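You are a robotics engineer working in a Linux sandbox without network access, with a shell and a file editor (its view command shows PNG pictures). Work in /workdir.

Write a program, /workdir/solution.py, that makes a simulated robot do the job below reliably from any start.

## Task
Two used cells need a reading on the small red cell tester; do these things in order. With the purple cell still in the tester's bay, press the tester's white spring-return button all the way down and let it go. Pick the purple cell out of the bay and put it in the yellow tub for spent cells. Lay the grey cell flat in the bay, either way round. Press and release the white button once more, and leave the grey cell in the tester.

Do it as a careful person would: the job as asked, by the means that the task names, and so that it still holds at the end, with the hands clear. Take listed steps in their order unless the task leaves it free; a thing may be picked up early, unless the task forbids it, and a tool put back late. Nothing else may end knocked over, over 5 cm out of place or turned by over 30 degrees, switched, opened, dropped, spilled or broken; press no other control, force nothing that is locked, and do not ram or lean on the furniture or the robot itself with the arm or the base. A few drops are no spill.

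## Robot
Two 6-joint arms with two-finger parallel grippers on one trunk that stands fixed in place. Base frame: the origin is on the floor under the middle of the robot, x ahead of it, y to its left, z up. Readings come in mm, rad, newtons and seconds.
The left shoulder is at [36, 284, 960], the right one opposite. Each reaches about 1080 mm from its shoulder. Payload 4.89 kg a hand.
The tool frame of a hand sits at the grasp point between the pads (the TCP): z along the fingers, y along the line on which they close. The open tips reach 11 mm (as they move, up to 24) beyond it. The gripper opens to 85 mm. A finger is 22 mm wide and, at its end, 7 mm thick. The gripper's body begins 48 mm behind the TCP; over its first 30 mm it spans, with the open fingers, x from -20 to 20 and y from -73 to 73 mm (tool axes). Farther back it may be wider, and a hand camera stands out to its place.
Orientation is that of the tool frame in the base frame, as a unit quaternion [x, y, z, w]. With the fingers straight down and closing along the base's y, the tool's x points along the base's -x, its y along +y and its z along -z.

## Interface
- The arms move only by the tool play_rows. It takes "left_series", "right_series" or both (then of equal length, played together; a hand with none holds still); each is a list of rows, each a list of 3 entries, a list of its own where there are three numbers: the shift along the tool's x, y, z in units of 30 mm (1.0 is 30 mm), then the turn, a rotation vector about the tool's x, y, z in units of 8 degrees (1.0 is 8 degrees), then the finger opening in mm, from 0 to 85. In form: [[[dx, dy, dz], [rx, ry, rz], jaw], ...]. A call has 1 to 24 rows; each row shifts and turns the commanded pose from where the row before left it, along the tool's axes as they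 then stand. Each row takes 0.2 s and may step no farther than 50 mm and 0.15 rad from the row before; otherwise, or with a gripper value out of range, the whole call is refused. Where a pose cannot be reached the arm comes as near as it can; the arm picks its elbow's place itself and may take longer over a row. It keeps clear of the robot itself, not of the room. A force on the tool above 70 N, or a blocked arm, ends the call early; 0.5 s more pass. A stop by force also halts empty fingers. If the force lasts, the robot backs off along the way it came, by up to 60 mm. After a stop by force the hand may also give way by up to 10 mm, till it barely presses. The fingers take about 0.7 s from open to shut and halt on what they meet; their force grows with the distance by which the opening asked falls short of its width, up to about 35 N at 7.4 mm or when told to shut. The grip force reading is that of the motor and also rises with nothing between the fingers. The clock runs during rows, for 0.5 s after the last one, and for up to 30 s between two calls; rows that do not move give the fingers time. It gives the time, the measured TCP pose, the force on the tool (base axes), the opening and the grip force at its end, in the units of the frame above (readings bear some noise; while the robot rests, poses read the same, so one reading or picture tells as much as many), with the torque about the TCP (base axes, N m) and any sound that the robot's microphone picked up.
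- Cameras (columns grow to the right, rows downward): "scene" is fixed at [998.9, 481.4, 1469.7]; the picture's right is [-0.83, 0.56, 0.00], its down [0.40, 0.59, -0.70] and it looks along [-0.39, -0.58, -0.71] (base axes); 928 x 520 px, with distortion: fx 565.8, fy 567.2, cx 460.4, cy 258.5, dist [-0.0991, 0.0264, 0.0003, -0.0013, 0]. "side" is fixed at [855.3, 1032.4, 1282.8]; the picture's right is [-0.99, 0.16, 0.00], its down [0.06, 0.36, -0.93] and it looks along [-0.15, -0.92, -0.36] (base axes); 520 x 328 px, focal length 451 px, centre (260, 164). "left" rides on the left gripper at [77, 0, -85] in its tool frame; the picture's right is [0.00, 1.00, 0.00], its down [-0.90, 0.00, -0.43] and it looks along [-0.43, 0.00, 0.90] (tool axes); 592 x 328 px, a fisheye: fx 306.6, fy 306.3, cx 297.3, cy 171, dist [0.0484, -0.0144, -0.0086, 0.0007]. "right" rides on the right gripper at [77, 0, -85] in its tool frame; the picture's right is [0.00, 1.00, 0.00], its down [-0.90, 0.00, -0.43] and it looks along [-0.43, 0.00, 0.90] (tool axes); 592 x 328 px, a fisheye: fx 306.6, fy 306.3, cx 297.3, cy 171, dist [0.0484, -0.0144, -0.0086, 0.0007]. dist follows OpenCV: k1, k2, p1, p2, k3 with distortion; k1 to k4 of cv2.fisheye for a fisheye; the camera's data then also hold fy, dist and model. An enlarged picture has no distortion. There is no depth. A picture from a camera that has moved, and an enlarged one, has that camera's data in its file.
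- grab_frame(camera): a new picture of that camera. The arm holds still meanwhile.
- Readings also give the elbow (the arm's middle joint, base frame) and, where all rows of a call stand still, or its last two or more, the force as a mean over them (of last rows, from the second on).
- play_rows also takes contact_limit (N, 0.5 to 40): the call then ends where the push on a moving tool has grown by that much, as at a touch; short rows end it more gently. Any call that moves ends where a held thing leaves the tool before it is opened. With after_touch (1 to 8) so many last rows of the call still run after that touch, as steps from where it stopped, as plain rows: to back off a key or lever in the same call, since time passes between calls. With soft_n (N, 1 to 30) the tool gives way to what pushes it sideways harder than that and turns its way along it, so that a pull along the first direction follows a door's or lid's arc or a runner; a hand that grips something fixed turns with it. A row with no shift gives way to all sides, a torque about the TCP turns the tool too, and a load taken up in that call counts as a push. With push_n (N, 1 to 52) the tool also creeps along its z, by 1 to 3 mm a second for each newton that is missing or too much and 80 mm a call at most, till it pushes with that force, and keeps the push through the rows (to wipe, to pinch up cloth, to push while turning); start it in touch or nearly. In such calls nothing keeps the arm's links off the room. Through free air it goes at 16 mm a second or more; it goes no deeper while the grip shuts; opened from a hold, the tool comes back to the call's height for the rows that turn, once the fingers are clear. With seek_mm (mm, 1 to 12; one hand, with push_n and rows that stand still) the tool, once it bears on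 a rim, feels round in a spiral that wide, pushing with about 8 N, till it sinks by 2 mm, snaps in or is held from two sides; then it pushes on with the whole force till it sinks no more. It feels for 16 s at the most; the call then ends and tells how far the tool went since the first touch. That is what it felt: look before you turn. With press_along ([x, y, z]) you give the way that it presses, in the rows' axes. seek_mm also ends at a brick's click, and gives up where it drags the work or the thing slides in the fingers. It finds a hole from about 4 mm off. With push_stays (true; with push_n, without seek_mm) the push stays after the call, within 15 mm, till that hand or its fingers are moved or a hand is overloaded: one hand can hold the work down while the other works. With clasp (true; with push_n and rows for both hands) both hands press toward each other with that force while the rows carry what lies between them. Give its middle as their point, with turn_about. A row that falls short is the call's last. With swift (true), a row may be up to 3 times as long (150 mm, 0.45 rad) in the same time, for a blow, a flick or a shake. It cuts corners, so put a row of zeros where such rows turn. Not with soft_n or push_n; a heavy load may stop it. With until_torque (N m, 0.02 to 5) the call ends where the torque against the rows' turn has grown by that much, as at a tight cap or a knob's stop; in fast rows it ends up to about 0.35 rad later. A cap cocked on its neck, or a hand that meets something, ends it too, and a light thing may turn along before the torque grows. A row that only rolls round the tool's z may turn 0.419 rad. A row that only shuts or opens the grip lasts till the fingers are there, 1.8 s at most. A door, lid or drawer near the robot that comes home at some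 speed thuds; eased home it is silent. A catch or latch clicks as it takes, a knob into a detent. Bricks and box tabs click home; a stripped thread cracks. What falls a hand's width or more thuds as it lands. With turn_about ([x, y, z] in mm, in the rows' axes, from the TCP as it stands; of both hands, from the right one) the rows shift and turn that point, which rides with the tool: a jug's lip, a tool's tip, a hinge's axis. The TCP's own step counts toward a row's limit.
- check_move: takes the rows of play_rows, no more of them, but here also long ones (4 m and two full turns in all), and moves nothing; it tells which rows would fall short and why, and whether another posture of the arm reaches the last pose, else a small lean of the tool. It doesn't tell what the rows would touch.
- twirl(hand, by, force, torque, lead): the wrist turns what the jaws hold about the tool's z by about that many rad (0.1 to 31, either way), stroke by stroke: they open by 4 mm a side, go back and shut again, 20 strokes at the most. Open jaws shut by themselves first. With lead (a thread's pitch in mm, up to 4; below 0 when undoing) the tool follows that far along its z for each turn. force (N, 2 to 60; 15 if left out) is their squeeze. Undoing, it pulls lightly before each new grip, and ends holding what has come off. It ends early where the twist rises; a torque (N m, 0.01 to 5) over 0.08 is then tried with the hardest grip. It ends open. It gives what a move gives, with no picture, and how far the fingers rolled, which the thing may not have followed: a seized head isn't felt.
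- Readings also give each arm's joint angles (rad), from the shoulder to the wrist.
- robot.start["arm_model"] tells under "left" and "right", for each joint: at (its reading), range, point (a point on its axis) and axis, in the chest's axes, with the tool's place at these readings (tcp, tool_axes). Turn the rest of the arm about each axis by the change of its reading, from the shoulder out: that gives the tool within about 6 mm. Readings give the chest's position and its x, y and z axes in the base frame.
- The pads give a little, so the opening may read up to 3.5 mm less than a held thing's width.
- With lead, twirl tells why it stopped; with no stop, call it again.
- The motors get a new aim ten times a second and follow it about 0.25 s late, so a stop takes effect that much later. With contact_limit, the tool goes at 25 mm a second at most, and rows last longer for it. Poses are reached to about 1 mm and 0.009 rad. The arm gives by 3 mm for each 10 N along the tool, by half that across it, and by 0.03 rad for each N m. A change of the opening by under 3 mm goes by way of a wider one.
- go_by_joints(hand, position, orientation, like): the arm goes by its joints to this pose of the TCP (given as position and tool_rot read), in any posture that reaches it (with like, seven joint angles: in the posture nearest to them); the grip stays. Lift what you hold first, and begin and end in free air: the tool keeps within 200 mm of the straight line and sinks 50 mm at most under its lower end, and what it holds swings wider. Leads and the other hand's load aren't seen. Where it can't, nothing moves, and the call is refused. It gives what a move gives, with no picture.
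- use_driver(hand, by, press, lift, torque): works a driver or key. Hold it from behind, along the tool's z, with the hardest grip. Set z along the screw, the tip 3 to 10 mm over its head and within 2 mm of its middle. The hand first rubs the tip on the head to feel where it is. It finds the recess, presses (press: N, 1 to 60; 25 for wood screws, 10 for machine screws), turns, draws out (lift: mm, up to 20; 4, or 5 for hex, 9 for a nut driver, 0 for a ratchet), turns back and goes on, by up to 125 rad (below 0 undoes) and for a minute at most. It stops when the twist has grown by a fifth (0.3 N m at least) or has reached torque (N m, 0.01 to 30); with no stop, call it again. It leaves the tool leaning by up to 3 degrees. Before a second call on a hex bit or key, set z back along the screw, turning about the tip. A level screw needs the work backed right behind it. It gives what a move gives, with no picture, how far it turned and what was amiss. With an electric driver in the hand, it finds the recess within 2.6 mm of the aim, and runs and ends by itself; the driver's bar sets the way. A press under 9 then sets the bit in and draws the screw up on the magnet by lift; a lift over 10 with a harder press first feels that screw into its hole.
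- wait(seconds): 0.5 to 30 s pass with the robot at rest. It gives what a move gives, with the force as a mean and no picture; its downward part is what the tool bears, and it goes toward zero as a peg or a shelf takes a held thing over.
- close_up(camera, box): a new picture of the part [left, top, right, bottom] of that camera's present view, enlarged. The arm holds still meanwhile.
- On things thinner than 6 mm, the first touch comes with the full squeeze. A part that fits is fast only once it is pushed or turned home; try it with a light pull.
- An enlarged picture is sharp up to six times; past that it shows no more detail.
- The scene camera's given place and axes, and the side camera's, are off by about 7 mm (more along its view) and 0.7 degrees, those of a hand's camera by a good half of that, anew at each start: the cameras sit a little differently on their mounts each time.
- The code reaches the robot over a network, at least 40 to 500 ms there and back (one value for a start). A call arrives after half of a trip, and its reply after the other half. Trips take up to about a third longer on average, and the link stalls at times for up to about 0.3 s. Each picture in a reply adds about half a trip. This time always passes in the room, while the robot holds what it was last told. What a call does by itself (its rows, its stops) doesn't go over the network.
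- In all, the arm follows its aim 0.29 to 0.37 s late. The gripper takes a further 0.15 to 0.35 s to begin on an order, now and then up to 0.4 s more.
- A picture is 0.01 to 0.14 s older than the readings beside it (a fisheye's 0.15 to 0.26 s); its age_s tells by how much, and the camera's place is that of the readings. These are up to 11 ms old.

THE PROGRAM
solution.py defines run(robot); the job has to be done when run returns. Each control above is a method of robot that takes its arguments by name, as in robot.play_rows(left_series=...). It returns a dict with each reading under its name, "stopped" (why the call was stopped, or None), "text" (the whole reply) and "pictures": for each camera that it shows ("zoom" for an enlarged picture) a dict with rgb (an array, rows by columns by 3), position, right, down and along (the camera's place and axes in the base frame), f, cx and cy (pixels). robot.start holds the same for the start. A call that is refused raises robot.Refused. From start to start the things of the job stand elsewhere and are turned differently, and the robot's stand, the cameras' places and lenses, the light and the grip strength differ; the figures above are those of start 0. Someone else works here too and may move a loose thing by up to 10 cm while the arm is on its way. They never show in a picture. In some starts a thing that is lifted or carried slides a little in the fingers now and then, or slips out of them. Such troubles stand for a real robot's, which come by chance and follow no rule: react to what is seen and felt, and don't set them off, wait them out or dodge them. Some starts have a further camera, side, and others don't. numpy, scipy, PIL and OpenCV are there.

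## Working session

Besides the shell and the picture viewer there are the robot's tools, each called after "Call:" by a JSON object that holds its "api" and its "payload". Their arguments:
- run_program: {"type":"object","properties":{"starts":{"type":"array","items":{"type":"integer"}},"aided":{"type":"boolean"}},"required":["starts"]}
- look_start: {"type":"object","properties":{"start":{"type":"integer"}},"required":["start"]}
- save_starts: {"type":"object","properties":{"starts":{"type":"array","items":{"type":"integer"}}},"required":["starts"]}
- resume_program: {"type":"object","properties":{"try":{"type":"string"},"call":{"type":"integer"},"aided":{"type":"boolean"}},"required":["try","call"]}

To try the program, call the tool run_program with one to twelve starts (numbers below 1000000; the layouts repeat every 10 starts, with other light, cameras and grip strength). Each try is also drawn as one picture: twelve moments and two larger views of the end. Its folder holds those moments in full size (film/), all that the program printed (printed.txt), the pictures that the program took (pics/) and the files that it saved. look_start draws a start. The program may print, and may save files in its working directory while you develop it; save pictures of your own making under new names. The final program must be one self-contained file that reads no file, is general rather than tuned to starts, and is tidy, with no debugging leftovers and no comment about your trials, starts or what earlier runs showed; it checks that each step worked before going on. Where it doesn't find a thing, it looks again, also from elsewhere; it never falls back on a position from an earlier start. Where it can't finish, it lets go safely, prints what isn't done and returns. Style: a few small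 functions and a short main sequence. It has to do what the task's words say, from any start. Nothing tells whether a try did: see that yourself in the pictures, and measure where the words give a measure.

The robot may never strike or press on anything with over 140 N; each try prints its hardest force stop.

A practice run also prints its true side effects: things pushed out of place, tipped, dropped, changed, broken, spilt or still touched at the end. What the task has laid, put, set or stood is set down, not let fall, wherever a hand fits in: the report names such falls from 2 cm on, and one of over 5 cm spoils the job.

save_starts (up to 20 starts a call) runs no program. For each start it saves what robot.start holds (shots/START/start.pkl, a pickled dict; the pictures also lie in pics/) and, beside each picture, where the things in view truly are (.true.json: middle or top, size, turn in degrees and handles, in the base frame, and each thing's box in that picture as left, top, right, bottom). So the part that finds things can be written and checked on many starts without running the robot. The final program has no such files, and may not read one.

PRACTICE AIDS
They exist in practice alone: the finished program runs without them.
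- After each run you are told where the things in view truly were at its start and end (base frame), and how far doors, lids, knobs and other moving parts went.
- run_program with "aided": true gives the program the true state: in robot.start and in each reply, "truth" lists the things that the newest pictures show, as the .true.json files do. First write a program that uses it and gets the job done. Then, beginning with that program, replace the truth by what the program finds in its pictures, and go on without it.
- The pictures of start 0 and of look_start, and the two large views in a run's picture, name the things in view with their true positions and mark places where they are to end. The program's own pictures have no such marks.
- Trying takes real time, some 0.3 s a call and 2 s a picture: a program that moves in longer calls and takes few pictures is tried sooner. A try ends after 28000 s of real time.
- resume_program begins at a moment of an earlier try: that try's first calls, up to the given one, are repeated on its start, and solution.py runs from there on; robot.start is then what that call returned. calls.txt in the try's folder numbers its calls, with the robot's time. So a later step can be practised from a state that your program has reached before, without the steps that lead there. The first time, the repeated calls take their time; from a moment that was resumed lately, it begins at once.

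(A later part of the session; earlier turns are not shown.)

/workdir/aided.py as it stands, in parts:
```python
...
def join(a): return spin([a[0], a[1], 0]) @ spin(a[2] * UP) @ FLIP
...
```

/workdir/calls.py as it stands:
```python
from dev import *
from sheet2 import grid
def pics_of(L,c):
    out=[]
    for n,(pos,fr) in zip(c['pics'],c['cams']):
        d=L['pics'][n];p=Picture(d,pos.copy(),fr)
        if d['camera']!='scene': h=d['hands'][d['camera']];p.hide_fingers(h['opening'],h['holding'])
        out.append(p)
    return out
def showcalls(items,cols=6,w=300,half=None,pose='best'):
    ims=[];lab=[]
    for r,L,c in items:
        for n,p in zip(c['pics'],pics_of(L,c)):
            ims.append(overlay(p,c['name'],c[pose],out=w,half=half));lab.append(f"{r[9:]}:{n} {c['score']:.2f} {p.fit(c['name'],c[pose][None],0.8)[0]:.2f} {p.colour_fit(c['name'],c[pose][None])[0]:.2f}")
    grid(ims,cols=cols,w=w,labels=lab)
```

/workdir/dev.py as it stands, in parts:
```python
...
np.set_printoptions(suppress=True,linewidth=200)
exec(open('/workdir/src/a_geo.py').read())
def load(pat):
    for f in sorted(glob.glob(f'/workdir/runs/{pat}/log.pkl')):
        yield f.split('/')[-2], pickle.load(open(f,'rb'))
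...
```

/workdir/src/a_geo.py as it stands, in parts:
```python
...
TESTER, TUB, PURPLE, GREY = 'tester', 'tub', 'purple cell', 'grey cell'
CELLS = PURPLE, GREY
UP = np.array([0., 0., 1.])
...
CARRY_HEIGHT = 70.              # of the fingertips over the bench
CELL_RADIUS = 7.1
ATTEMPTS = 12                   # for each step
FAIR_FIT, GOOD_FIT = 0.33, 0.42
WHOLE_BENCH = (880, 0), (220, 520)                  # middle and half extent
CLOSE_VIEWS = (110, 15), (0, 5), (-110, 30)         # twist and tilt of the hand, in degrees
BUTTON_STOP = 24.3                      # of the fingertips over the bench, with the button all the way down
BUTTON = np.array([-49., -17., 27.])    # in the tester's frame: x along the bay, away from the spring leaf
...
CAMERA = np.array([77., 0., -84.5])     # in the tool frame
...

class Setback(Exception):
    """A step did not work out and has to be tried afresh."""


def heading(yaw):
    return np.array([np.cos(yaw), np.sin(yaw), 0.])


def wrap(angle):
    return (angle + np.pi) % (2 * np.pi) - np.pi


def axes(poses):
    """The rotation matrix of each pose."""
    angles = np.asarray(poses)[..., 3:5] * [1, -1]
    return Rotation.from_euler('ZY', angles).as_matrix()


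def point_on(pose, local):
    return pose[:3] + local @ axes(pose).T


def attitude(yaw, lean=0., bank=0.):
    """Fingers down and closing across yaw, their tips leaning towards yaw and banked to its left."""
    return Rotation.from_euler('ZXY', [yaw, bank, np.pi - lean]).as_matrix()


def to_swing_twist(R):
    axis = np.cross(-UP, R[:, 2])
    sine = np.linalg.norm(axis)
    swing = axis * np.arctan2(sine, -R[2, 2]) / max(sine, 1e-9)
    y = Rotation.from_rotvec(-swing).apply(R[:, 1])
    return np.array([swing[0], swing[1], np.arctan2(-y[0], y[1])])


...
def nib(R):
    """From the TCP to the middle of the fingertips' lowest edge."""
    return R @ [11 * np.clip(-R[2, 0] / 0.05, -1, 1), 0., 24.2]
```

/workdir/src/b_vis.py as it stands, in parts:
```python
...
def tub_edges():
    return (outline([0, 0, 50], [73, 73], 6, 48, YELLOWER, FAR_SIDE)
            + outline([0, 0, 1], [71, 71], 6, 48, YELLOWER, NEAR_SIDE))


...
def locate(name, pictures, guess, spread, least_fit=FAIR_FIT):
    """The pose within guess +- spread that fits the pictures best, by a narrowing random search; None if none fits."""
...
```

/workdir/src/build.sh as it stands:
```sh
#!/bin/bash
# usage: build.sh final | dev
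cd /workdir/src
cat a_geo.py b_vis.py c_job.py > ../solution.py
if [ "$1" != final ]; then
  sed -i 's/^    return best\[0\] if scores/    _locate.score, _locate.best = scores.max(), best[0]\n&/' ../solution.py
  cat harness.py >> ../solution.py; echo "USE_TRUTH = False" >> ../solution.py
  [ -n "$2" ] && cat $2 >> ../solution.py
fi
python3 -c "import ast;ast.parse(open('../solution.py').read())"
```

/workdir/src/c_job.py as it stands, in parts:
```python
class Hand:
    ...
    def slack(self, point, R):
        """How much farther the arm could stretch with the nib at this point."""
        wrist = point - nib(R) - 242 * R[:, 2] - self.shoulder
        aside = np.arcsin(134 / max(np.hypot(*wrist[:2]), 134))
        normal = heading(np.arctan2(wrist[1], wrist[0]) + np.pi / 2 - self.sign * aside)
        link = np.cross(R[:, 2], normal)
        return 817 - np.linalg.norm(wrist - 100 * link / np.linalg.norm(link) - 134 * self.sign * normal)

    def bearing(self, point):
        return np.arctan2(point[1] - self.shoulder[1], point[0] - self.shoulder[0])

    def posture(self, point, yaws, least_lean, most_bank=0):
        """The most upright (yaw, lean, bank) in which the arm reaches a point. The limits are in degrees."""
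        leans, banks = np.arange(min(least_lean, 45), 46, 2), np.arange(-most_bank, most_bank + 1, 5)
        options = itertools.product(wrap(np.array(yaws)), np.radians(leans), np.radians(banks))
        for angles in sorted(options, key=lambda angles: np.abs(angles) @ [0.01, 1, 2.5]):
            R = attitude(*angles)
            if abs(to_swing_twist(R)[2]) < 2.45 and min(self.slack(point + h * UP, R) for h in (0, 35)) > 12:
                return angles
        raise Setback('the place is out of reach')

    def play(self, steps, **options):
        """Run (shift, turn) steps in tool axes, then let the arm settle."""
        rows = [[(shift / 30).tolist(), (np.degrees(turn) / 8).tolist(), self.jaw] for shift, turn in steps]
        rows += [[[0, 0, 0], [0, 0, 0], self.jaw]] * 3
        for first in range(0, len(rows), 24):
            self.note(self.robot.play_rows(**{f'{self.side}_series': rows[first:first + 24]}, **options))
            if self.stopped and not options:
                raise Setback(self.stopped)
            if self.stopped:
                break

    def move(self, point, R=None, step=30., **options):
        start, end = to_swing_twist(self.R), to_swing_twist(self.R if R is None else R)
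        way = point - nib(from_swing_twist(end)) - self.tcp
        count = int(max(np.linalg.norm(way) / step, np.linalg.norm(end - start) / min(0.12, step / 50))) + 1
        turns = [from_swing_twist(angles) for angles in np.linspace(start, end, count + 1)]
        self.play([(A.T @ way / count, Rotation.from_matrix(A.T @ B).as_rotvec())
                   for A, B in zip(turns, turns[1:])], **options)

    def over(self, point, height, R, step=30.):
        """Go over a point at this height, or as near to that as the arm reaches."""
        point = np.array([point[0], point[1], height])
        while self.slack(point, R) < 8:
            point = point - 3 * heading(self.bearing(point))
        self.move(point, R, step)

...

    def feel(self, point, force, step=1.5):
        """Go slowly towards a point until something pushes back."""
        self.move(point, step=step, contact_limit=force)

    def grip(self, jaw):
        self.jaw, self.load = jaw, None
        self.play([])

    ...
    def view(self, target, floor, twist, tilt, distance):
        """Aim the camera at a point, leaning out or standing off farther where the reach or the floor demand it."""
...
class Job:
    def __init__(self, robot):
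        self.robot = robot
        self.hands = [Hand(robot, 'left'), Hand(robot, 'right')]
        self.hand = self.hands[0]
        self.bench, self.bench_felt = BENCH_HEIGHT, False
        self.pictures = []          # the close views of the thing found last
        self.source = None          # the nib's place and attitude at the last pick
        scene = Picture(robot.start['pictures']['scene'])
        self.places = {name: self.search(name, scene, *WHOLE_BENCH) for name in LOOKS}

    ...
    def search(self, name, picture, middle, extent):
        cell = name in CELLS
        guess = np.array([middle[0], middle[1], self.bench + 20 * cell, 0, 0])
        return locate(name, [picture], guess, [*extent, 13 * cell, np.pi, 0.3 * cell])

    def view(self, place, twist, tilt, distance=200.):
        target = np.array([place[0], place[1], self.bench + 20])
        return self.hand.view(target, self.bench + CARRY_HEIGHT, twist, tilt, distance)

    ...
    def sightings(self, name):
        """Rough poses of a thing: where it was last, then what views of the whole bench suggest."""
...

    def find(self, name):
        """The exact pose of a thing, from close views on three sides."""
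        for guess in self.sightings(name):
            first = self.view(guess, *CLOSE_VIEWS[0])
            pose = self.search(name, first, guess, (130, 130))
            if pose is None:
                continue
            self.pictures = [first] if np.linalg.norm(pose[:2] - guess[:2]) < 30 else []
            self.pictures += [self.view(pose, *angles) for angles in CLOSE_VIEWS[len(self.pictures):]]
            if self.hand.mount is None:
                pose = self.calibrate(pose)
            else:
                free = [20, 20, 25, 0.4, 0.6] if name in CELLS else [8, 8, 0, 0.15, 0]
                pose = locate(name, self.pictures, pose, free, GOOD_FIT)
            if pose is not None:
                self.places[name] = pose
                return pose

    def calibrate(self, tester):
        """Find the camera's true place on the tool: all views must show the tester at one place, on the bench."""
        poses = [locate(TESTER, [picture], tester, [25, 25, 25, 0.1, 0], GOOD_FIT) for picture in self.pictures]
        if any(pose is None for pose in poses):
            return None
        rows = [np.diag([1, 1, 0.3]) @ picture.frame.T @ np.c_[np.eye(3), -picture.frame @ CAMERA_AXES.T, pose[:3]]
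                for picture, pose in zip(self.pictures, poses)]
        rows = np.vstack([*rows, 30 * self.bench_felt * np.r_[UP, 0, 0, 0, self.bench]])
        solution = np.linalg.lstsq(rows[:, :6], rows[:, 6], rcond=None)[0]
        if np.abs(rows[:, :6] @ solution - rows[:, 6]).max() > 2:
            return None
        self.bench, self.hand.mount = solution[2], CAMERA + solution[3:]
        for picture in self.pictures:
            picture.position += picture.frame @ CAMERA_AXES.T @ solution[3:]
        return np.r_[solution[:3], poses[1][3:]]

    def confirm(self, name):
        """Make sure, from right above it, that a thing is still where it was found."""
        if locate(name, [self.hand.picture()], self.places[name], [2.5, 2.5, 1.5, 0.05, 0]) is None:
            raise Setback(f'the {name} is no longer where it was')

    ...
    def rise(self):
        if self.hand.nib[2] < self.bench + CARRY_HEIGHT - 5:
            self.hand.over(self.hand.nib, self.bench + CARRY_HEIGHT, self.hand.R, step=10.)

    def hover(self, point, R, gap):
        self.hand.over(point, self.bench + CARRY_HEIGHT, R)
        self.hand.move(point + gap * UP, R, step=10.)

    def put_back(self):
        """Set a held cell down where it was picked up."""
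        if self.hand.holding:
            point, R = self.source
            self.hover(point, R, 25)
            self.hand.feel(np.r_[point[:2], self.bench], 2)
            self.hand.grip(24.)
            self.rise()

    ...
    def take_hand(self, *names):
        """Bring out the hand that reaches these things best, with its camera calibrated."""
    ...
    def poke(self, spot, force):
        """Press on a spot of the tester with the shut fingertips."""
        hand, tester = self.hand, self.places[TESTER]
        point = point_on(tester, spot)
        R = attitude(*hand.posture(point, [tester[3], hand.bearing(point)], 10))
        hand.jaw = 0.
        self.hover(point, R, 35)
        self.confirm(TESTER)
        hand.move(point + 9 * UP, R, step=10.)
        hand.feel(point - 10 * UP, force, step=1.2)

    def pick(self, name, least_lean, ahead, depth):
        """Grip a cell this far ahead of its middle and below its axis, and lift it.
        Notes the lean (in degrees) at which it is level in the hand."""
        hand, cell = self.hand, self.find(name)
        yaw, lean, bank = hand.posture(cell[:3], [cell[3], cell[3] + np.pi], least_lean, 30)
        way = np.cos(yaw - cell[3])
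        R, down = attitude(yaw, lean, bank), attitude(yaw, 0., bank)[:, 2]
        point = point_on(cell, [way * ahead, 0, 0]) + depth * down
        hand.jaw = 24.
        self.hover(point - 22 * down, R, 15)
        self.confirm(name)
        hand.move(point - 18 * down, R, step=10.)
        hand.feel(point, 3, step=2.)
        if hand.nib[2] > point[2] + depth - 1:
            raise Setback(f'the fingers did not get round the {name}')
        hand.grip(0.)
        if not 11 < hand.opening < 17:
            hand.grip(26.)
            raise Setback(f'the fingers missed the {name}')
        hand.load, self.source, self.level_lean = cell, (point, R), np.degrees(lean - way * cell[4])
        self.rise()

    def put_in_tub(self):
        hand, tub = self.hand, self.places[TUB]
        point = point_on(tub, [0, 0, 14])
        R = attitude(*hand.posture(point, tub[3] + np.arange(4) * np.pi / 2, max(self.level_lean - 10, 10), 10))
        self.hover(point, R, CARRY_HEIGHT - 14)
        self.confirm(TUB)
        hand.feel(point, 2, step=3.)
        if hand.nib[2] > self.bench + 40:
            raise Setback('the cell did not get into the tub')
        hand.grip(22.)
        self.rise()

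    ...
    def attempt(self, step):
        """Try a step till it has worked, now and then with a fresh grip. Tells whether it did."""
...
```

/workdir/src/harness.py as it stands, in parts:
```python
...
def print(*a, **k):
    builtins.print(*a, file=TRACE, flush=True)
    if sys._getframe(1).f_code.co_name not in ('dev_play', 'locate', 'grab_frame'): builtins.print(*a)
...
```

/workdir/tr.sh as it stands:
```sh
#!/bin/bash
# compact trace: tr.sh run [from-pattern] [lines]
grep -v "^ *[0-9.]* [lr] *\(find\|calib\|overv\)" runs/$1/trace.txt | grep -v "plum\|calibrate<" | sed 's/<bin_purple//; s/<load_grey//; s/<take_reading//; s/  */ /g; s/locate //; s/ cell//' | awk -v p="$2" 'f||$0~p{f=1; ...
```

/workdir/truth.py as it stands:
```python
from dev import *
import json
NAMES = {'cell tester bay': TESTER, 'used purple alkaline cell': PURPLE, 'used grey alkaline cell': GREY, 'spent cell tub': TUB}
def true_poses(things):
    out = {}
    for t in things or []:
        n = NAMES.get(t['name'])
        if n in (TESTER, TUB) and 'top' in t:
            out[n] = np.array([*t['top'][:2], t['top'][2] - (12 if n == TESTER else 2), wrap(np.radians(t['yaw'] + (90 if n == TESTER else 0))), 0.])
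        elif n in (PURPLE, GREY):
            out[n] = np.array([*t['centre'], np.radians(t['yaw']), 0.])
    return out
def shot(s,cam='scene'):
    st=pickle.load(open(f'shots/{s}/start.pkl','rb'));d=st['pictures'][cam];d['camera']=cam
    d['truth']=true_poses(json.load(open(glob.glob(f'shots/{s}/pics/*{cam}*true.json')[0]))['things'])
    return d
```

View /workdir/pics/a.png

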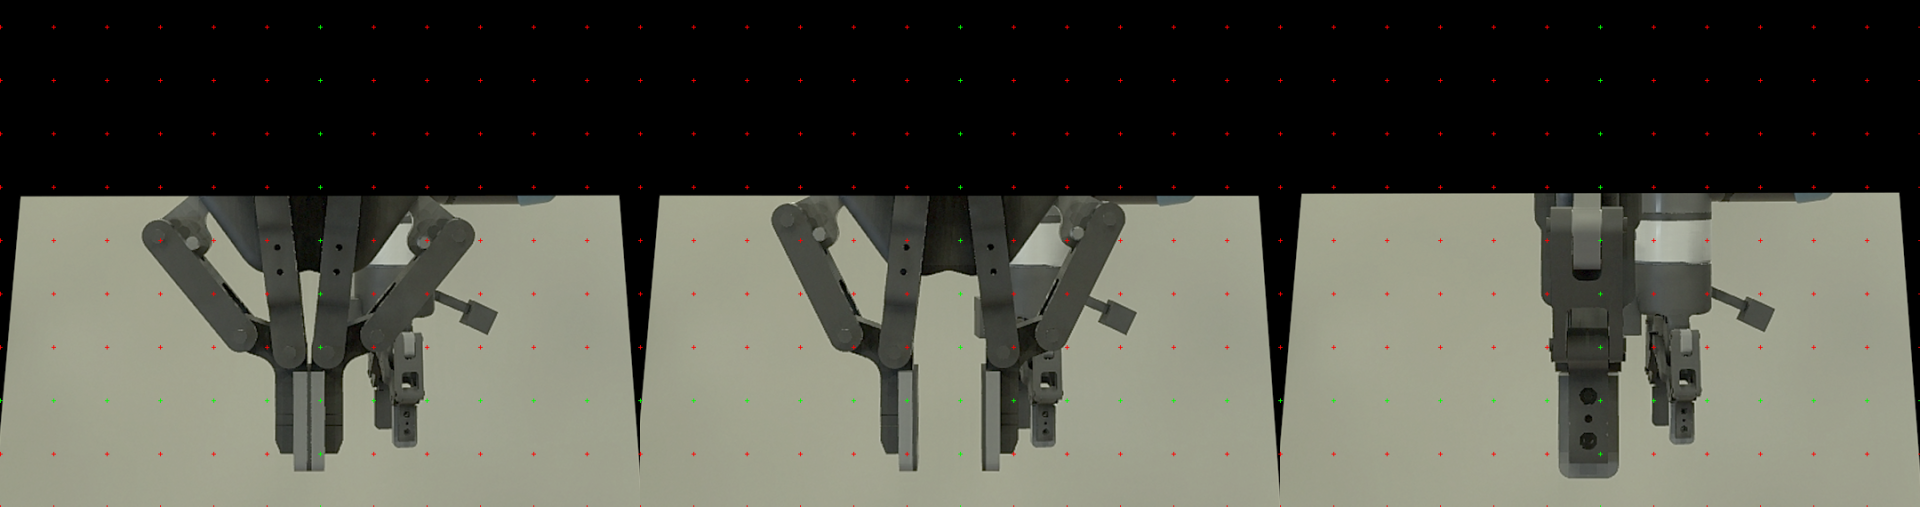

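```bash
cd /workdir; python3 - <<'E'
p='/workdir/src/a_geo.py';s=open(p).read()
s=s.replace("CLOSE_VIEWS = (110, 15), (0, 5), (-110, 30)         # twist and tilt of the hand, in degrees\n",
"CLOSE_VIEWS = (110, 15), (0, 5), (-110, 30), (-135, 0), (-60, 5), (60, 5), (135, 0)    # the hand's twist and tilt\n")
s=s.replace("FAIR_FIT, GOOD_FIT = 0.33, 0.42","FAIR_FIT, GOOD_FIT = 0.33, 0.47").replace("ATTEMPTS = 12 ","ATTEMPTS = 18 ")
s=s.replace("class Setback","""# What the hand has to keep clear of, as boxes in a thing's frame: middle x and y, half length and width, height.
BOXES = {TESTER: [(-47.5, 0, 22, 29.5, 22), (35.5, 0, 10, 29.5, 22), (0, 19, 27, 10.5, 17), (0, -19, 27, 10.5, 17), (0, 0, 27, 9, 12)],
         TUB: [(0, 0, 40, 40, 51)]}


class Setback""").replace("\n\n\n# What the hand","\n# What the hand")
s+='''def hand_points(opening):
    """Points on the fingers, their links, the camera and its line of sight, in the tool frame."""
    heights = np.r_[0, 6.5:97:6]
    widths = np.interp(heights, [38, 46, 90], [11, 14, 20])
    depths = np.interp(heights, [0, 6.5, 38, 46, 90], [6.5, 13, 13, 29, 60])
    fingers = [[a * width, side * (opening / 2 + b * depth), 24.2 - height] for height, width, depth in zip(heights, widths, depths)
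               for a, b, side in itertools.product(np.linspace(-1, 1, 5), (0, 0.5, 1), (-1, 1))]
    return np.r_[fingers, np.linspace([0, 0, 15], CAMERA, 20), CAMERA + list(itertools.product((-15, 15), repeat=3))]


'''
open(p,'w').write(s)

p='/workdir/src/c_job.py';s=open(p).read()
def swap(a,b,new):
    global s
    i=s.index(a);j=s.index(b,i);s=s[:i]+new+s[j:]
swap("    def posture(","    def play(",'''    def postures(self, point, yaws, least_lean, most_bank=0):
        """Each (yaw, lean, bank) in which the arm reaches a point, the upright ones first. The limits are in degrees."""
        leans, banks = np.arange(min(least_lean, 45), 46, 2), np.arange(-most_bank, most_bank + 1, 5)
        options = itertools.product(wrap(np.array(yaws)), np.radians(leans), np.radians(banks))
        for angles in sorted(options, key=lambda angles: np.abs(angles) @ [0.01, 1, 2.5]):
            R = attitude(*angles)
            if abs(to_swing_twist(R)[2]) < 2.45 and min(self.slack(point + h * UP, R) for h in (0, 35)) > 12:
                yield angles

    def posture(self, *wishes):
        for angles in self.postures(*wishes):
            return angles
        raise Setback('the place is out of reach')

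''')
swap("    def find(","    def calibrate(",'''    def look_round(self, name, pose):
        """Take close views till three of them show the thing; gives its rough pose, or None."""
        self.pictures = []
        for count, angles in enumerate(CLOSE_VIEWS):
            if len(self.pictures) == 3 or count == 3 and not self.pictures:
                break
            picture = self.view(pose, *angles)
            seen = self.search(name, picture, pose, (40, 40) if self.pictures else (130, 130))
            if seen is not None:
                pose = seen
                self.pictures.append(picture)
        return pose if len(self.pictures) > 1 else None

    def find(self, name):
        """The exact pose of a thing, from close views on different sides."""
        for guess in self.sightings(name):
            pose = self.look_round(name, guess)
            if pose is not None and self.hand.mount is None:
                pose = self.calibrate(pose)
            elif pose is not None:
                free = [25, 25, 25, 0.6, 0.6] if name in CELLS else [8, 8, 0, 0.15, 0]
                pose = locate(name, self.pictures, pose, free, GOOD_FIT)
            if pose is not None:
                self.places[name] = pose
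                return pose

''')
s=s.replace("[*extent, 13 * cell, np.pi, 0.3 * cell])","[*extent, 13 * cell, np.pi, 0.3 * cell], GOOD_FIT)")
s=s.replace("        if any(pose is None for pose in poses):","        if sum(pose is not None for pose in poses) < 3:")
swap("    def hover(","    def put_back(",'''    def hover(self, point, R, gap):
        self.hand.over(point, self.bench + CARRY_HEIGHT, R)
        self.hand.feel(point + gap * UP, 4, step=4., R=R)
        if self.hand.stopped:
            raise Setback('something is in the way')

''')
s=s.replace('''    def feel(self, point, force, step=1.5):
        """Go slowly towards a point until something pushes back."""
        self.move(point, step=step, contact_limit=force)''','''    def feel(self, point, force, step=1.5, R=None):
        """Go slowly towards a point until something pushes back."""
        self.move(point, R, step, contact_limit=force)''')
s=s.replace('''        hand.move(point + 9 * UP, R, step=10.)
        hand.feel(point - 10 * UP, force, step=1.2)''','''        hand.move(point + 11 * UP, R, step=5.)
        hand.feel(point - 14 * UP, force, step=1.2)''')
swap("    def pick(","    def put_in_tub(",'''    def room(self, points):
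        """How far these points keep from the tester and the tub; below zero where they reach into them."""
        gaps = []
        for name, boxes in BOXES.items():
            local = (points - self.places[name][:3]) @ axes(self.places[name])
            gaps += [(np.abs(local - [x, y, 0]) - size).max(axis=1).min() for x, y, *size in boxes]
        return min(gaps)

    def way_to(self, cell, ahead, depth, jaw, least_lean):
        """A free way for the nib to this far ahead of a cell's middle and below its axis: the point on the axis,
        the hand's attitude, the direction of approach and the lean (in degrees) at which the cell would be level."""
        hull = hand_points(jaw)
        for yaw, lean, bank in self.hand.postures(cell[:3], [cell[3], cell[3] + np.pi], least_lean, 35):
            R, down, way = attitude(yaw, lean, bank), attitude(yaw, 0., bank)[:, 2], np.cos(yaw - cell[3])
            point = point_on(cell, [way * ahead, 0, 0])
            points = point + depth * down - nib(R) + hull @ R.T
            if self.room(points) > 0 and points[:, 2].min() > self.bench:
                return point, R, down, np.degrees(lean - way * cell[4])
        return None

    def draw_clear(self, cell):
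        """Roll or draw a cell under the shut fingertips towards more room, else towards the robot."""
        hand, along = self.hand, heading(cell[3])
        ground = np.r_[cell[:2], self.bench] + np.outer([-22, -11, 0, 11, 22], along)
        away = max((heading(yaw) for yaw in np.radians(range(0, 360, 10))),
                   key=lambda way: min(self.room(ground + 25 * way), 50) - 2 * way @ heading(hand.bearing(cell)))
        handle = np.r_[point_on(cell, [14 * away @ along, 0, 0]), cell[3:]]
        plan = self.way_to(handle, 0, -CELL_RADIUS, 0., 5)
        if plan is None:
            raise Setback('the cell lies where the fingers cannot get at it')
        point, R, down, _ = plan
        hand.jaw = 0.
        self.hover(point - 17 * down, R, 0)
        hand.feel(point - 4 * down, 2, step=1.)
        stroke = 14 * away + 16 * (away @ along) * along
        hand.move(hand.nib + stroke, step=2., push_n=4, press_along=(R.T @ down).tolist())
        self.rise()

    def pick(self, name, least_lean, ahead, depth):
        """Grip a cell this far ahead of its middle and below its axis, and lift it."""
        hand, cell = self.hand, self.find(name)
        plan = self.way_to(cell, ahead, 2, 24., least_lean)
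        if plan is None:
            self.draw_clear(cell)
            raise Setback(f'there was no room to grip the {name}')
        point, R, down, self.level_lean = plan
        hand.jaw = 24.
        self.hover(point - 16 * down, R, 15)
        self.confirm(name)
        hand.feel(point - 14 * down, 3, step=3.)
        if not hand.stopped:
            hand.feel(point + depth * down, 3, step=2.)
        if hand.nib[2] > point[2] - 1:
            self.rise()
            self.draw_clear(self.find(name))
            raise Setback(f'the fingers did not get round the {name}')
        hand.grip(0.)
        if not 11 < hand.opening < 17:
            hand.grip(26.)
            raise Setback(f'the fingers missed the {name}')
        hand.load, self.source = cell, (point, R)
        self.rise()

''')
s=s.replace("        self.source = None          # the nib's place and attitude at the last pick\n","        self.source = None          # the place and the hand's attitude at the last pick\n        self.level_lean = 0.\n")
open(p,'w').write(s)
E
cat > plan_test.py <<'E'
from truth import *
exec(open('/workdir/src/c_job.py').read())
class Rb: pass
for s in range(10):
    r=Rb();r.start=pickle.load(open(f'shots/{s}/start.pkl','rb'));r.start.setdefault('stopped',None)
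    Job.search=lambda *a:None
    j=Job(r);j.places=shot(s)['truth'];j.places[PURPLE][2]=775.6
    o=[]
    for h in j.hands:
        j.hand=h
        for n,a in((PURPLE,(-3,2,24.,25)),(GREY,(10,2,24.,10))):
            t=time.time();p=j.way_to(j.places[n],*a)
            o.append(f"{h.side[0]}{n[0]} "+('None      ' if p is None else '%2.0f b%3.0f %+4.0f'%(p[3],np.degrees(np.arccos(-p[2][2])),np.degrees(to_swing_twist(p[1])[2])))+' sl%4.0f'%h.slack(j.places[n][:3],attitude(0.)))
    print(s,' | '.join(o),'%.2f'%(time.time()-t))
E
python3 plan_test.py; export OMP_NUM_THREADS=1; SUB="[71, 71]=>[73, 73]" python3 redo.py '016*' redo tub find3
```

```text
0 lp 37 b  0  -90 sl -51 | lg None       sl-155 | rp 25 b  0  +90 sl  -6 | rg 10 b  0  -54 sl 149 0.00
1 lp 37 b  0  -90 sl -51 | lg None       sl-255 | rp 25 b  0  +90 sl  -6 | rg 10 b  0  -30 sl  58 0.00
2 lp 37 b  0  -90 sl -51 | lg None       sl-156 | rp 25 b  0  +90 sl  -6 | rg 10 b  0  -69 sl  48 0.00
3 lp 33 b 10  -93 sl -73 | lg 10 b  0  -21 sl   6 | rp 33 b 10  +93 sl -73 | rg 10 b  0  -21 sl  85 0.00
4 lp 33 b 10  -93 sl -73 | lg None       sl-200 | rp 33 b 10  +93 sl -73 | rg 20 b  0  +28 sl -55 0.00
5 lp 33 b 10  -93 sl -73 | lg None       sl-262 | rp 33 b 10  +93 sl -73 | rg 12 b  0  -29 sl -19 0.00
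6 lp 25 b  0  -90 sl  -6 | lg 10 b  0  +21 sl  81 | rp 37 b  0  +90 sl -51 | rg 10 b  0  +21 sl 120 0.00
7 lp 35 b  5  -92 sl -53 | lg 18 b  0  -74 sl -41 | rp 35 b 15  +95 sl -95 | rg 10 b  0  -74 sl 106 0.00
8 lp 33 b 10  -93 sl -73 | lg 30 b  0  -42 sl-101 | rp 33 b 10  +93 sl -73 | rg 10 b  0  -42 sl 136 0.00
9 lp 25 b  0  -90 sl -28 | lg None       sl-262 | rp 25 b  0  +90 sl -27 | rg 10 b  0  -19 sl  -3 0.00
tub    find3           n= 26 0.74 0.81 mean [-1.6 -0.5 -0.1 -0.2  0. ] max [2.2 2.  1.  2.  0. ]
```

```bash
cd /workdir; sed -i 's/outline(\[0, 0, 1\], \[71, 71\]/outline([0, 0, 1], [73, 73]/' src/b_vis.py; cat > exp_tight.py <<'E'
def _run(robot):
    job = Job(robot)
    job.take_hand(TESTER); job.bench, job.bench_felt, job.hand.mount = 750., True, None
    def get():
        job.take_hand(PURPLE); job.pick(PURPLE, 25, -3, 8)
    job.take_hand(TESTER); job.find(TUB); job.attempt(get)
    for name, quarter, shift, theta in CASES:
        try:
            job.find(name); P = job.places[name]; h = job.hand
            if name == TUB:
                to = job.places[TESTER][:3] - P[:3]; k = np.round((np.arctan2(to[1], to[0]) - P[3]) / (np.pi / 2)); ang = P[3] + (k + quarter) * np.pi / 2; wall = P[:3] + 37 * heading(ang)
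            else:
                ang = P[3] + quarter * np.pi / 2; wall = point_on(P, np.array([-12., 0, 0])) + (28 if quarter % 2 else 56) * heading(ang)
            n = heading(ang); wall = wall + shift * heading(ang + np.pi / 2)
            spot = wall + 58 * n + 3 * UP; th = np.radians(theta)
            R = attitude(*h.posture(spot, [ang + np.pi / 2 + th, ang - np.pi / 2 + th], 20, 10))
            job.hover(spot, R, 20); h.feel(spot - 2 * UP, 2, step=3.); h.grip(24.); job.rise()
            h.jaw = 0.
            reach = 7.1 + 25 * abs(np.sin(th)) + 7.1 / np.cos(th) + (11 + 7 * abs(np.sin(th)))
            job.hover(spot + 32 * n, R, 0); h.move(wall + reach * n + 3 * UP, step=5.); h.move(h.nib + 8 * n, step=5.); job.rise()
            job.places[PURPLE] = np.r_[wall + 10 * n, 0, 0]
            print('CASE', name, quarter, shift, theta, 'wall', wall.round(), 'n', n.round(2))
            job.find(name)
        except Setback as e:
            print('setup', e)
        if not job.attempt(get): break
    job.attempt(job.park)
CASES = [(TESTER, 1, 30, 0), (TUB, 0, 0, 0), (TESTER, 2, 0, 0), (TUB, 1, 0, 30)]
E
src/build.sh dev /workdir/exp_tight.py
```

```text
(no output)
```

Call:
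{"api": "run_program", "payload": {"starts": [9], "aided": true}}

```text
start 9: the program ran to its end; ended at 905 s after 318 calls; force stops 0; side effects: none; picture: runs/018_start9/film.png
truly, at the start (base frame, mm): cell tester test button middle [863.0, -17.0, 773.0], slid to -0.0 (shut 0.0, open 2.0); used purple alkaline cell middle [912.0, 0.0, 776.0], turned -90.0 degrees; spent cell tub top [903.0, 230.0, 752.0], turned -3.0 degrees; used grey alkaline cell middle [982.0, -323.0, 757.0], turned -19.0 degrees; cell tester bay top [912.0, 0.0, 762.0], turned -90.0 degrees
truly, at the end (base frame, mm): cell tester test button middle [863.0, -17.0, 773.0], slid to -0.0 (shut 0.0, open 2.0); used purple alkaline cell middle [1004.0, 224.0, 759.0], turned 109.0 degrees; spent cell tub top [905.0, 236.0, 752.0], turned -5.0 degrees; used grey alkaline cell middle [982.0, -323.0, 757.0], turned -19.0 degrees; cell tester bay top [912.0, 0.0, 762.0], turned -90.0 degrees
truly, parts that move: cell tester test button slides from 0 (shut) to 2 (open) mm: -0 at the start, -0 to -0 on the way, -0 at the end; speed knob turns from 0 (shut) to 270 (open) degrees: 0 at the start, 0 to 0 on the way, 0 at the end; fan rig shaft turns from 0 (shut) to 360 (open) degrees: 0 at the start, 0 to 0 on the way, 0 at the end; fan rig switch slides from 0 (shut) to 8 (open) mm: 0 at the start, 0 to 0 on the way, 0 at the end; contact leaf slides from 0 (shut) to 3 (open) mm: -0 at the start, -0 to -0 on the way, -0 at the end; remote right key slides from 0 (shut) to 0 (open) mm: -0 at the start, -0 to -0 on the way, -0 at the end; trainer switch slides from 0 (shut) to 8 (open) mm: 0 at the start, 0 to 0 on the way, 0 at the end
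CASE tester 1 30 0 wall [871.  28. 750.] n [0. 1. 0.]
Setback: there was no room to grip the purple cell
Setback: there was no room to grip the purple cell
Setback: there was no room to grip the purple cell
CASE tub 0 0 0 wall [899. 192. 750.] n [-0.06 -1.    0.  ]
Setback: there was no room to grip the purple cell
Setback: there was no room to grip the purple cell
Setback: there was no room to grip the purple cell
CASE tester 2 0 0 wall [844.   0. 750.] n [-1.  0.  0.]
Setback: there was no room to grip the purple cell
Setback: there was no room to grip the purple cell
Setback: there was no room to grip the purple cell
Setback: there was no room to grip the purple cell
Setback: there was no room to grip the purple cell
CASE tub 1 0 30 wall [940. 231. 750.] n [ 1.  -0.1  0. ]
```

```bash
cd /workdir; ./tr.sh 018_start9 "CASE" 400 | grep -v "^ *tub \|^ *tester \|rise\|over<" | grep -v "purple \[[0-9]*\] find.*0\.[5-9]" | sed 's/<look_round//; s/<get//' | cut -c1-130 | head -120
```

```text
CASE tester 1 30 0 wall [871. 28. 750.] n [0. 1. 0.]
 157.3 l look_round<find [902.1 24.2 838.6] F [ 0.1 0.3 -0.3] w 85.3 
 truth: purple [875.0 37.0 757.0 1 22] pic 17
 162.9 l look_round<find [883.4 3.8 838.9] F [-0.1 0.2 0. ] w 85.3 
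 168.2 l look_round<find [879.4 17.4 831.3] F [ 0.1 -0.3 0.2] w 85.3 
 178.1 l look_round<find<pick [859.2 60.5 838.7] F [-0. 0. 0.1] w 85.3 
 purple [20] look_round<find<pick [874.5 38.9 760.4 4 5] truth [875.0 37.0 757.0 1 22] 0.87
 183.3 l look_round<find<pick [849.4 41.9 840.4] F [-0. -0. 0.2] w 85.3 
 purple [21] look_round<find<pick [874.7 37.6 757.2 0 1] truth [875.0 37.0 757.0 1 22] 0.77
 188.4 l look_round<find<pick [841.4 54.5 831.5] F [-0.1 -0.2 0.2] w 85.3 
 purple [22] look_round<find<pick [875.1 38.5 757.0 -2 6] truth [875.0 37.0 757.0 1 22] 0.57
 purple [20, 21, 22] find<pick [874.4 37.7 758.1 0 -0] truth [875.0 37.0 757.0 1 22] 0.72
 201.9 l feel<draw_clear<pick [875.1 38.6 763.4] F [-0.3 0. 1.5] w 0.1 stopped in row 17 
 204.8 l draw_clear<pick [875.9 52.2 762.5] F [-0.7 0.9 3.6] w 0.1 
Setback: there was no room to grip the purple
 212.0 l look_round<find<pick [862.5 59.2 838.6] F [-0.1 0. 0.2] w 85.2 
 truth: purple [876.0 44.0 757.0 1 80] pic 23
 purple [23] look_round<find<pick [876.0 45.0 759.3 5 7] truth [876.0 44.0 757.0 1 80] 0.90
 217.3 l look_round<find<pick [850.1 47.9 840.3] F [-0.1 -0. -0.1] w 85.2 
 purple [24] look_round<find<pick [874.5 44.5 758.8 1 -1] truth [876.0 44.0 757.0 1 80] 0.78
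 222.3 l look_round<find<pick [841.7 60.8 831.8] F [ 0. -0.2 -0.1] w 85.2 
 purple [25] look_round<find<pick [874.8 43.8 758.2 1 2] truth [876.0 44.0 757.0 1 80] 0.80
 purple [23, 24, 25] find<pick [875.5 44.2 757.2 1 -0] truth [876.0 44.0 757.0 1 80] 0.81
 235.0 l feel<draw_clear<pick [875.4 43.1 763.7] F [0.1 0. 1.5] w 0.0 stopped in row 14 
 237.9 l draw_clear<pick [876.2 56.8 763.6] F [-0.2 0.1 4.1] w 0.0 
Setback: there was no room to grip the purple
 245.1 l look_round<find<pick [862.7 65. 839.3] F [ 0.1 0.1 -0.2] w 85.1 
 truth: purple [877.0 51.0 757.0 1 131] pic 26
 purple [26] look_round<find<pick [876.6 52.3 761.2 5 7] truth [877.0 51.0 757.0 1 131] 0.89
 250.6 l look_round<find<pick [850.8 55. 839.8] F [-0.1 -0. -0.1] w 85.1 
 purple [27] look_round<find<pick [876.4 50.8 757.0 1 0] truth [877.0 51.0 757.0 1 131] 0.81
 255.7 l look_round<find<pick [842.9 66.7 831.8] F [-0.1 -0.3 0.2] w 85.1 
 purple [28] look_round<find<pick [876.3 50.6 757.8 0 2] truth [877.0 51.0 757.0 1 131] 0.80
 purple [26, 27, 28] find<pick [876.4 50.8 757.8 1 0] truth [877.0 51.0 757.0 1 131] 0.83
 268.6 l feel<draw_clear<pick [876.8 50.7 763.7] F [ 0.4 -0.9 0.2] w 0.0 stopped in row 14 
 271.5 l draw_clear<pick [877.8 63.8 763.5] F [-0.2 0.6 4.2] w 0.0 
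Setback: there was no room to grip the purple
 278.7 l look_round<find<pick [863.9 70.7 839.3] F [0.2 0.1 0.2] w 85.2 
 purple [29] look_round<find<pick [877.7 58.1 759.7 4 7] truth None 0.88
 284.0 l look_round<find<pick [851.6 60.1 839.9] F [-0. 0.1 -0.1] w 85.2 
 purple [30] look_round<find<pick [877.4 57.3 757.3 1 -0] truth None 0.77
 289.0 l look_round<find<pick [844.6 74. 831.3] F [ 0. -0.2 -0. ] w 85.2 
 purple [31] look_round<find<pick [877.3 57.3 757.0 1 2] truth None 0.83
 purple [29, 30, 31] find<pick [877.3 57.2 757.6 1 0] truth None 0.82
 purple [32] confirm<pick [879.3 57.5 756.1 0 0] truth None 0.71
 300.2 l feel<pick [874.1 57.1 771.8] F [-0.1 -0.1 0. ] w 23.5 
 303.5 l feel<pick [874.1 57.1 749.7] F [-0.3 0.1 1.1] w 23.5 stopped in row 14 
 305.2 l grip<pick [874. 57. 749.9] F [-0.2 -0.2 0.7] w 13.9 
 312.9 l look_round<find [864.7 193.7 858.9] F [-0.2 0. -0.4] w 13.9 
 truth: purple [867.0 204.0 864.0 -103 150] pic 33
 318.2 l look_round<find [918.2 232.6 865. ] F [-0. -0.1 -0.1] w 13.9 
 truth: purple [924.0 233.0 870.0 -1 160] pic 34
 323.3 l look_round<find [843.6 282.8 838.6] F [0.2 0.2 0.2] w 13.9 
 truth: purple [846.0 269.0 847.0 93 132] pic 35
 332.9 l feel<hover [896.3 135.3 773.6] F [ 0.3 -0.2 -0.1] w 13.9 
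 335.4 l feel [896.1 133.1 752.4] F [-1.2 0. 1.4] w 13.9 stopped in row 10 
 337.1 l grip [896.1 133.1 752.3] F [0. 0. 0.] w 24.0 
 346.3 l feel<hover [894.6 102.3 753.6] F [ 0. 0.1 -0.3] w 0.0 
 350.2 l [897.6 166.8 753. ] F [-0.1 -0.4 0.4] w 0.0 
 351.9 l [896.9 159.5 753. ] F [ 0.1 -0.2 -0.2] w 0.0 
CASE tub 0 0 0 wall [899. 192. 750.] n [-0.06 -1. 0. ]
 359.2 l look_round<find [883.6 235. 839.3] F [ 0.1 0.2 -0. ] w 85.2 
 truth: purple [905.0 182.0 757.0 -16 180] pic 36
 truth: tub [905.0 236.0 750.0 -5 0] pic 36
 364.5 l look_round<find [876.7 238.3 839.6] F [ 0. -0.2 0.2] w 85.2 
 369.6 l look_round<find [867.3 244.3 832. ] F [ 0.1 -0.1 0.1] w 85.2 
 379.1 l look_round<find<pick [883.3 192.4 839.1] F [-0.2 -0. 0.3] w 85.2 
 purple [39] look_round<find<pick None truth [905.0 182.0 757.0 -16 180] 0.06
 384.3 l look_round<find<pick [871.9 183.9 840.2] F [-0.1 -0.1 0.2] w 85.2 
 purple [40] look_round<find<pick [904.3 182.1 758.7 -15 -1] truth [905.0 182.0 757.0 -16 180] 0.77
 389.7 l look_round<find<pick [869.1 194.2 831.9] F [-0. 0.2 0.2] w 85.2 
 purple [41] look_round<find<pick [903.4 181.3 759.9 -16 -0] truth [905.0 182.0 757.0 -16 180] 0.82
 392.5 l look_round<find<pick [909.9 174.2 841.3] F [-0.3 0.2 0. ] w 85.2 
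 purple [42] look_round<find<pick [907.6 179.2 764.6 -17 5] truth [905.0 182.0 757.0 -16 180] 0.84
 purple [40, 41, 42] find<pick [904.7 181.9 757.4 -16 -1] truth [905.0 182.0 757.0 -16 180] 0.80
 407.1 l feel<draw_clear<pick [905.5 180.3 763.4] F [-0.4 0.2 1.3] w 0.0 stopped in row 13 
 410.0 l draw_clear<pick [904.8 166.3 762.1] F [-0.7 -0.4 3.3] w 0.0 
Setback: there was no room to grip the purple
 416.6 l look_round<find<pick [888.4 190.5 839.3] F [-0. 0. -0.3] w 85.5 
 truth: purple [906.0 173.0 757.0 -16 112] pic 43
 purple [43] look_round<find<pick [906.4 171.7 757.0 -4 17] truth [906.0 173.0 757.0 -16 112] 0.60
 421.9 l look_round<find<pick [880.7 174.1 840. ] F [ 0.1 -0.1 0.1] w 85.5 
 purple [44] look_round<find<pick [905.3 173.9 758.1 -15 -1] truth [906.0 173.0 757.0 -16 112] 0.77
 427.0 l look_round<find<pick [870.2 185. 831.7] F [ 0. 0.1 -0.2] w 85.5 
 purple [45] look_round<find<pick [904.3 173.0 759.7 -17 2] truth [906.0 173.0 757.0 -16 112] 0.83
 purple [43, 44, 45] find<pick [904.3 173.6 759.6 -14 -3] truth [906.0 173.0 757.0 -16 112] 0.70
 440.5 l feel<draw_clear<pick [905.4 173.1 764.3] F [ 0. 0.1 -0.2] w 0.1 
 443.4 l draw_clear<pick [903.6 159.3 763.2] F [-1.3 -0.1 3.4] w 0.1 
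Setback: there was no room to grip the purple
 450.3 l look_round<find<pick [889. 183.6 839.8] F [-0. 0. 0.] w 85.2 
 truth: purple [907.0 171.0 757.0 -16 99] pic 46
 purple [46] look_round<find<pick [907.3 170.6 757.0 -11 8] truth [907.0 171.0 757.0 -16 99] 0.84
 455.6 l look_round<find<pick [880.6 172.7 839.9] F [ 0. 0.1 -0.1] w 85.2 
 purple [47] look_round<find<pick [906.1 171.7 757.9 -15 -0] truth [907.0 171.0 757.0 -16 99] 0.78
 460.7 l look_round<find<pick [871.5 183.9 831.6] F [-0. 0.3 -0. ] w 85.2 
 purple [48] look_round<find<pick [906.2 171.4 759.2 -17 3] truth [907.0 171.0 757.0 -16 99] 0.81
 purple [46, 47, 48] find<pick [906.3 171.6 758.5 -15 -1] truth [907.0 171.0 757.0 -16 99] 0.79
 474.4 l feel<draw_clear<pick [907.6 170.7 763.8] F [-0. -0.3 1.6] w 0.0 stopped in row 16 
 477.3 l draw_clear<pick [906.2 157.6 763.5] F [ 0. -0.2 3.3] w 0.0 
Setback: there was no room to grip the purple
 483.9 l look_round<find<pick [889.2 181.5 840. ] F [ 0.1 -0.3 -0.1] w 85.2 
 truth: purple [908.0 164.0 757.0 -15 45] pic 49
 purple [49] look_round<find<pick [906.8 165.3 758.8 -13 3] truth [908.0 164.0 757.0 -15 45] 0.85
 489.1 l look_round<find<pick [882.1 167. 839.6] F [ 0.2 -0. 0.1] w 85.2 
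 purple [50] look_round<find<pick [907.4 164.4 757.0 -16 0] truth [908.0 164.0 757.0 -15 45] 0.78
 494.1 l look_round<find<pick [871.9 176.4 831.5] F [-0.2 -0. 0.3] w 85.2 
 purple [51] look_round<find<pick [905.3 163.3 761.0 -15 -1] truth [908.0 164.0 757.0 -15 45] 0.82
 purple [49, 50, 51] find<pick [907.0 164.3 757.5 -16 1] truth [908.0 164.0 757.0 -15 45] 0.81
 purple [52] confirm<pick [908.8 164.5 756.0 -16 1] truth [908.0 164.0 757.0 -15 45] 0.71
 505.9 l feel<pick [902.8 161.8 771.3] F [0.2 0. 0.2] w 23.6 
 508.7 l feel<pick [903.9 166.1 754.2] F [ 0.7 -0.4 1.6] w 23.6 stopped in row 11 
 510.7 l grip<pick [903.9 166.1 754.1] F [0.2 0.2 0.2] w 14.0 
 517.5 l look_round<find [878.6 -17.9 860.9] F [-0.1 -0.1 -0.1] w 14.0 
 truth: purple [878.0 -18.0 862.0 -104 48] pic 53
 522.9 l look_round<find [916.6 10. 866.8] F [ 0.1 0. -0.2] w 14.0 
 truth: purple [921.0 10.0 869.0 -2 66] pic 54
 528.1 l look_round<find [859. 62.4 834.1] F [-0.1 -0.1 -0.1] w 14.0 
 truth: purple [863.0 48.0 841.0 93 89] pic 55
 535.8 l feel<hover [786.4 0.7 773.1] F [-0.1 -0.1 -0.2] w 14.0 
 538.1 l feel [786.6 0.1 756.2] F [ 0. 0.2 -0.2] w 14.0 stopped in row 8 ( 
```

```bash
cd /workdir; ./tr.sh 018_start9 "CASE tester 2" 400 | grep "CASE\|truth:\|draw_clear\|feel<pick\|grip\|Setb\|None\|, " | grep -v "over<\|Setback: there" | sed 's/<look_round//; s/<get//' | cut -c1-120 | head -60
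```

```text
CASE tester 2 0 0 wall [844. 0. 750.] n [-1. 0. 0.]
 truth: purple [836.0 5.0 757.0 92 45] pic 56
 tester [56, 57, 58] find [912.5 -0.1 750.0 -0 0] truth [912.0 0.0 750.0 0 0] 0.72
 purple [59, 60, 61] find<pick [836.0 4.9 757.7 92 -1] truth [836.0 5.0 757.0 92 45] 0.80
 611.2 l feel<draw_clear<pick [834.7 4.7 765.4] F [-0.2 0.1 0.2] w 0.0 stopped in row 12 
 614.2 l draw_clear<pick [821.2 5.1 761.5] F [-1. -0. 2.8] w 0.0 
 truth: purple [834.0 6.0 757.0 92 69] pic 62
 purple [62, 63, 64] find<pick [834.0 5.5 758.0 92 1] truth [834.0 6.0 757.0 92 69] 0.85
 644.4 l feel<draw_clear<pick [833.7 6. 765.3] F [-0.3 -0.6 0.7] w 0.1 stopped in row 12 
 647.3 l draw_clear<pick [820.1 6.3 762.3] F [-0.8 -0. 3.5] w 0.1 
 truth: purple [831.0 6.0 757.0 92 98] pic 65
 purple [65, 66, 67] find<pick [831.0 5.7 757.6 92 -1] truth [831.0 6.0 757.0 92 98] 0.86
 677.9 l feel<draw_clear<pick [831.2 5.5 763.6] F [-0.5 0.1 0.5] w 0.1 stopped in row 14 
 680.8 l draw_clear<pick [817.8 5.9 762.3] F [-0.8 -0.2 3.7] w 0.1 
 truth: purple [829.0 7.0 757.0 92 116] pic 68
 purple [68, 69, 70] find<pick [828.7 6.7 758.0 92 0] truth [829.0 7.0 757.0 92 116] 0.83
 711.9 l feel<draw_clear<pick [829. 7.6 763.8] F [-0.7 0. 0.5] w 0.0 stopped in row 15 
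 714.8 l draw_clear<pick [815.4 8. 763.1] F [-0.9 -1. 4. ] w 0.0 
 truth: purple [822.0 8.0 757.0 92 169] pic 71
 purple [71, 72, 73] find<pick [822.1 7.3 758.0 92 -1] truth [822.0 8.0 757.0 92 169] 0.84
 745.8 l feel<draw_clear<pick [822.5 7.9 763.7] F [ 0.2 -0.5 1.2] w 0.1 stopped in row 15 
 748.7 l draw_clear<pick [810.1 8.4 763.7] F [-0.2 -1. 4.3] w 0.1 
 truth: purple [815.0 8.0 757.0 92 135] pic 74
 purple [74, 75, 76] find<pick [815.6 7.7 757.5 92 -0] truth [815.0 8.0 757.0 92 135] 0.84
 778.1 l feel<pick [815.7 10. 771.9] F [ 0.1 -0.3 0. ] w 24.0 
 781.4 l feel<pick [815.9 10.2 749.7] F [-0.3 0.2 1.8] w 24.0 stopped in row 14 
 783.1 l grip<pick [815.9 10.3 750. ] F [-0.1 0.2 0.8] w 13.8 
 truth: purple [868.0 212.0 865.0 78 116] pic 78
 truth: purple [925.0 239.0 872.0 180 133] pic 79
 truth: purple [847.0 273.0 848.0 -87 141] pic 80
 tub [78, 79, 80] find [903.2 235.0 750.0 84 0] truth [905.0 236.0 750.0 -5 0] 0.84
 815.0 l grip [998.1 226.1 753.4] F [ 0.1 0.4 -0. ] w 24.3 
CASE tub 1 0 30 wall [940. 231. 750.] n [ 1. -0.1 0. ]
 truth: purple [1003.0 224.0 759.0 109 90] pic 81
 tub [81, 82, 83] find [903.0 234.8 750.0 -5 0] truth [905.0 236.0 750.0 -5 0] 0.82
 purple [84, 85, 86] find<pick [1002.8 224.0 759.9 109 -0] truth [1003.0 224.0 759.0 109 90] 0.78
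 877.3 l feel<pick [1001.2 227.5 773.7] F [ 0.4 -0.2 -0. ] w 23.7 
 880.8 l feel<pick [1001.3 227.4 751.8] F [0.2 0.2 0.6] w 23.7 
 882.5 l grip<pick [1001.3 227.6 752.1] F [ 0.4 -0.1 1. ] w 13.6 
 897.0 l grip<put_back<park [1002.7 227.4 752.2] F [0.1 0.1 0. ] w 23.9 
```

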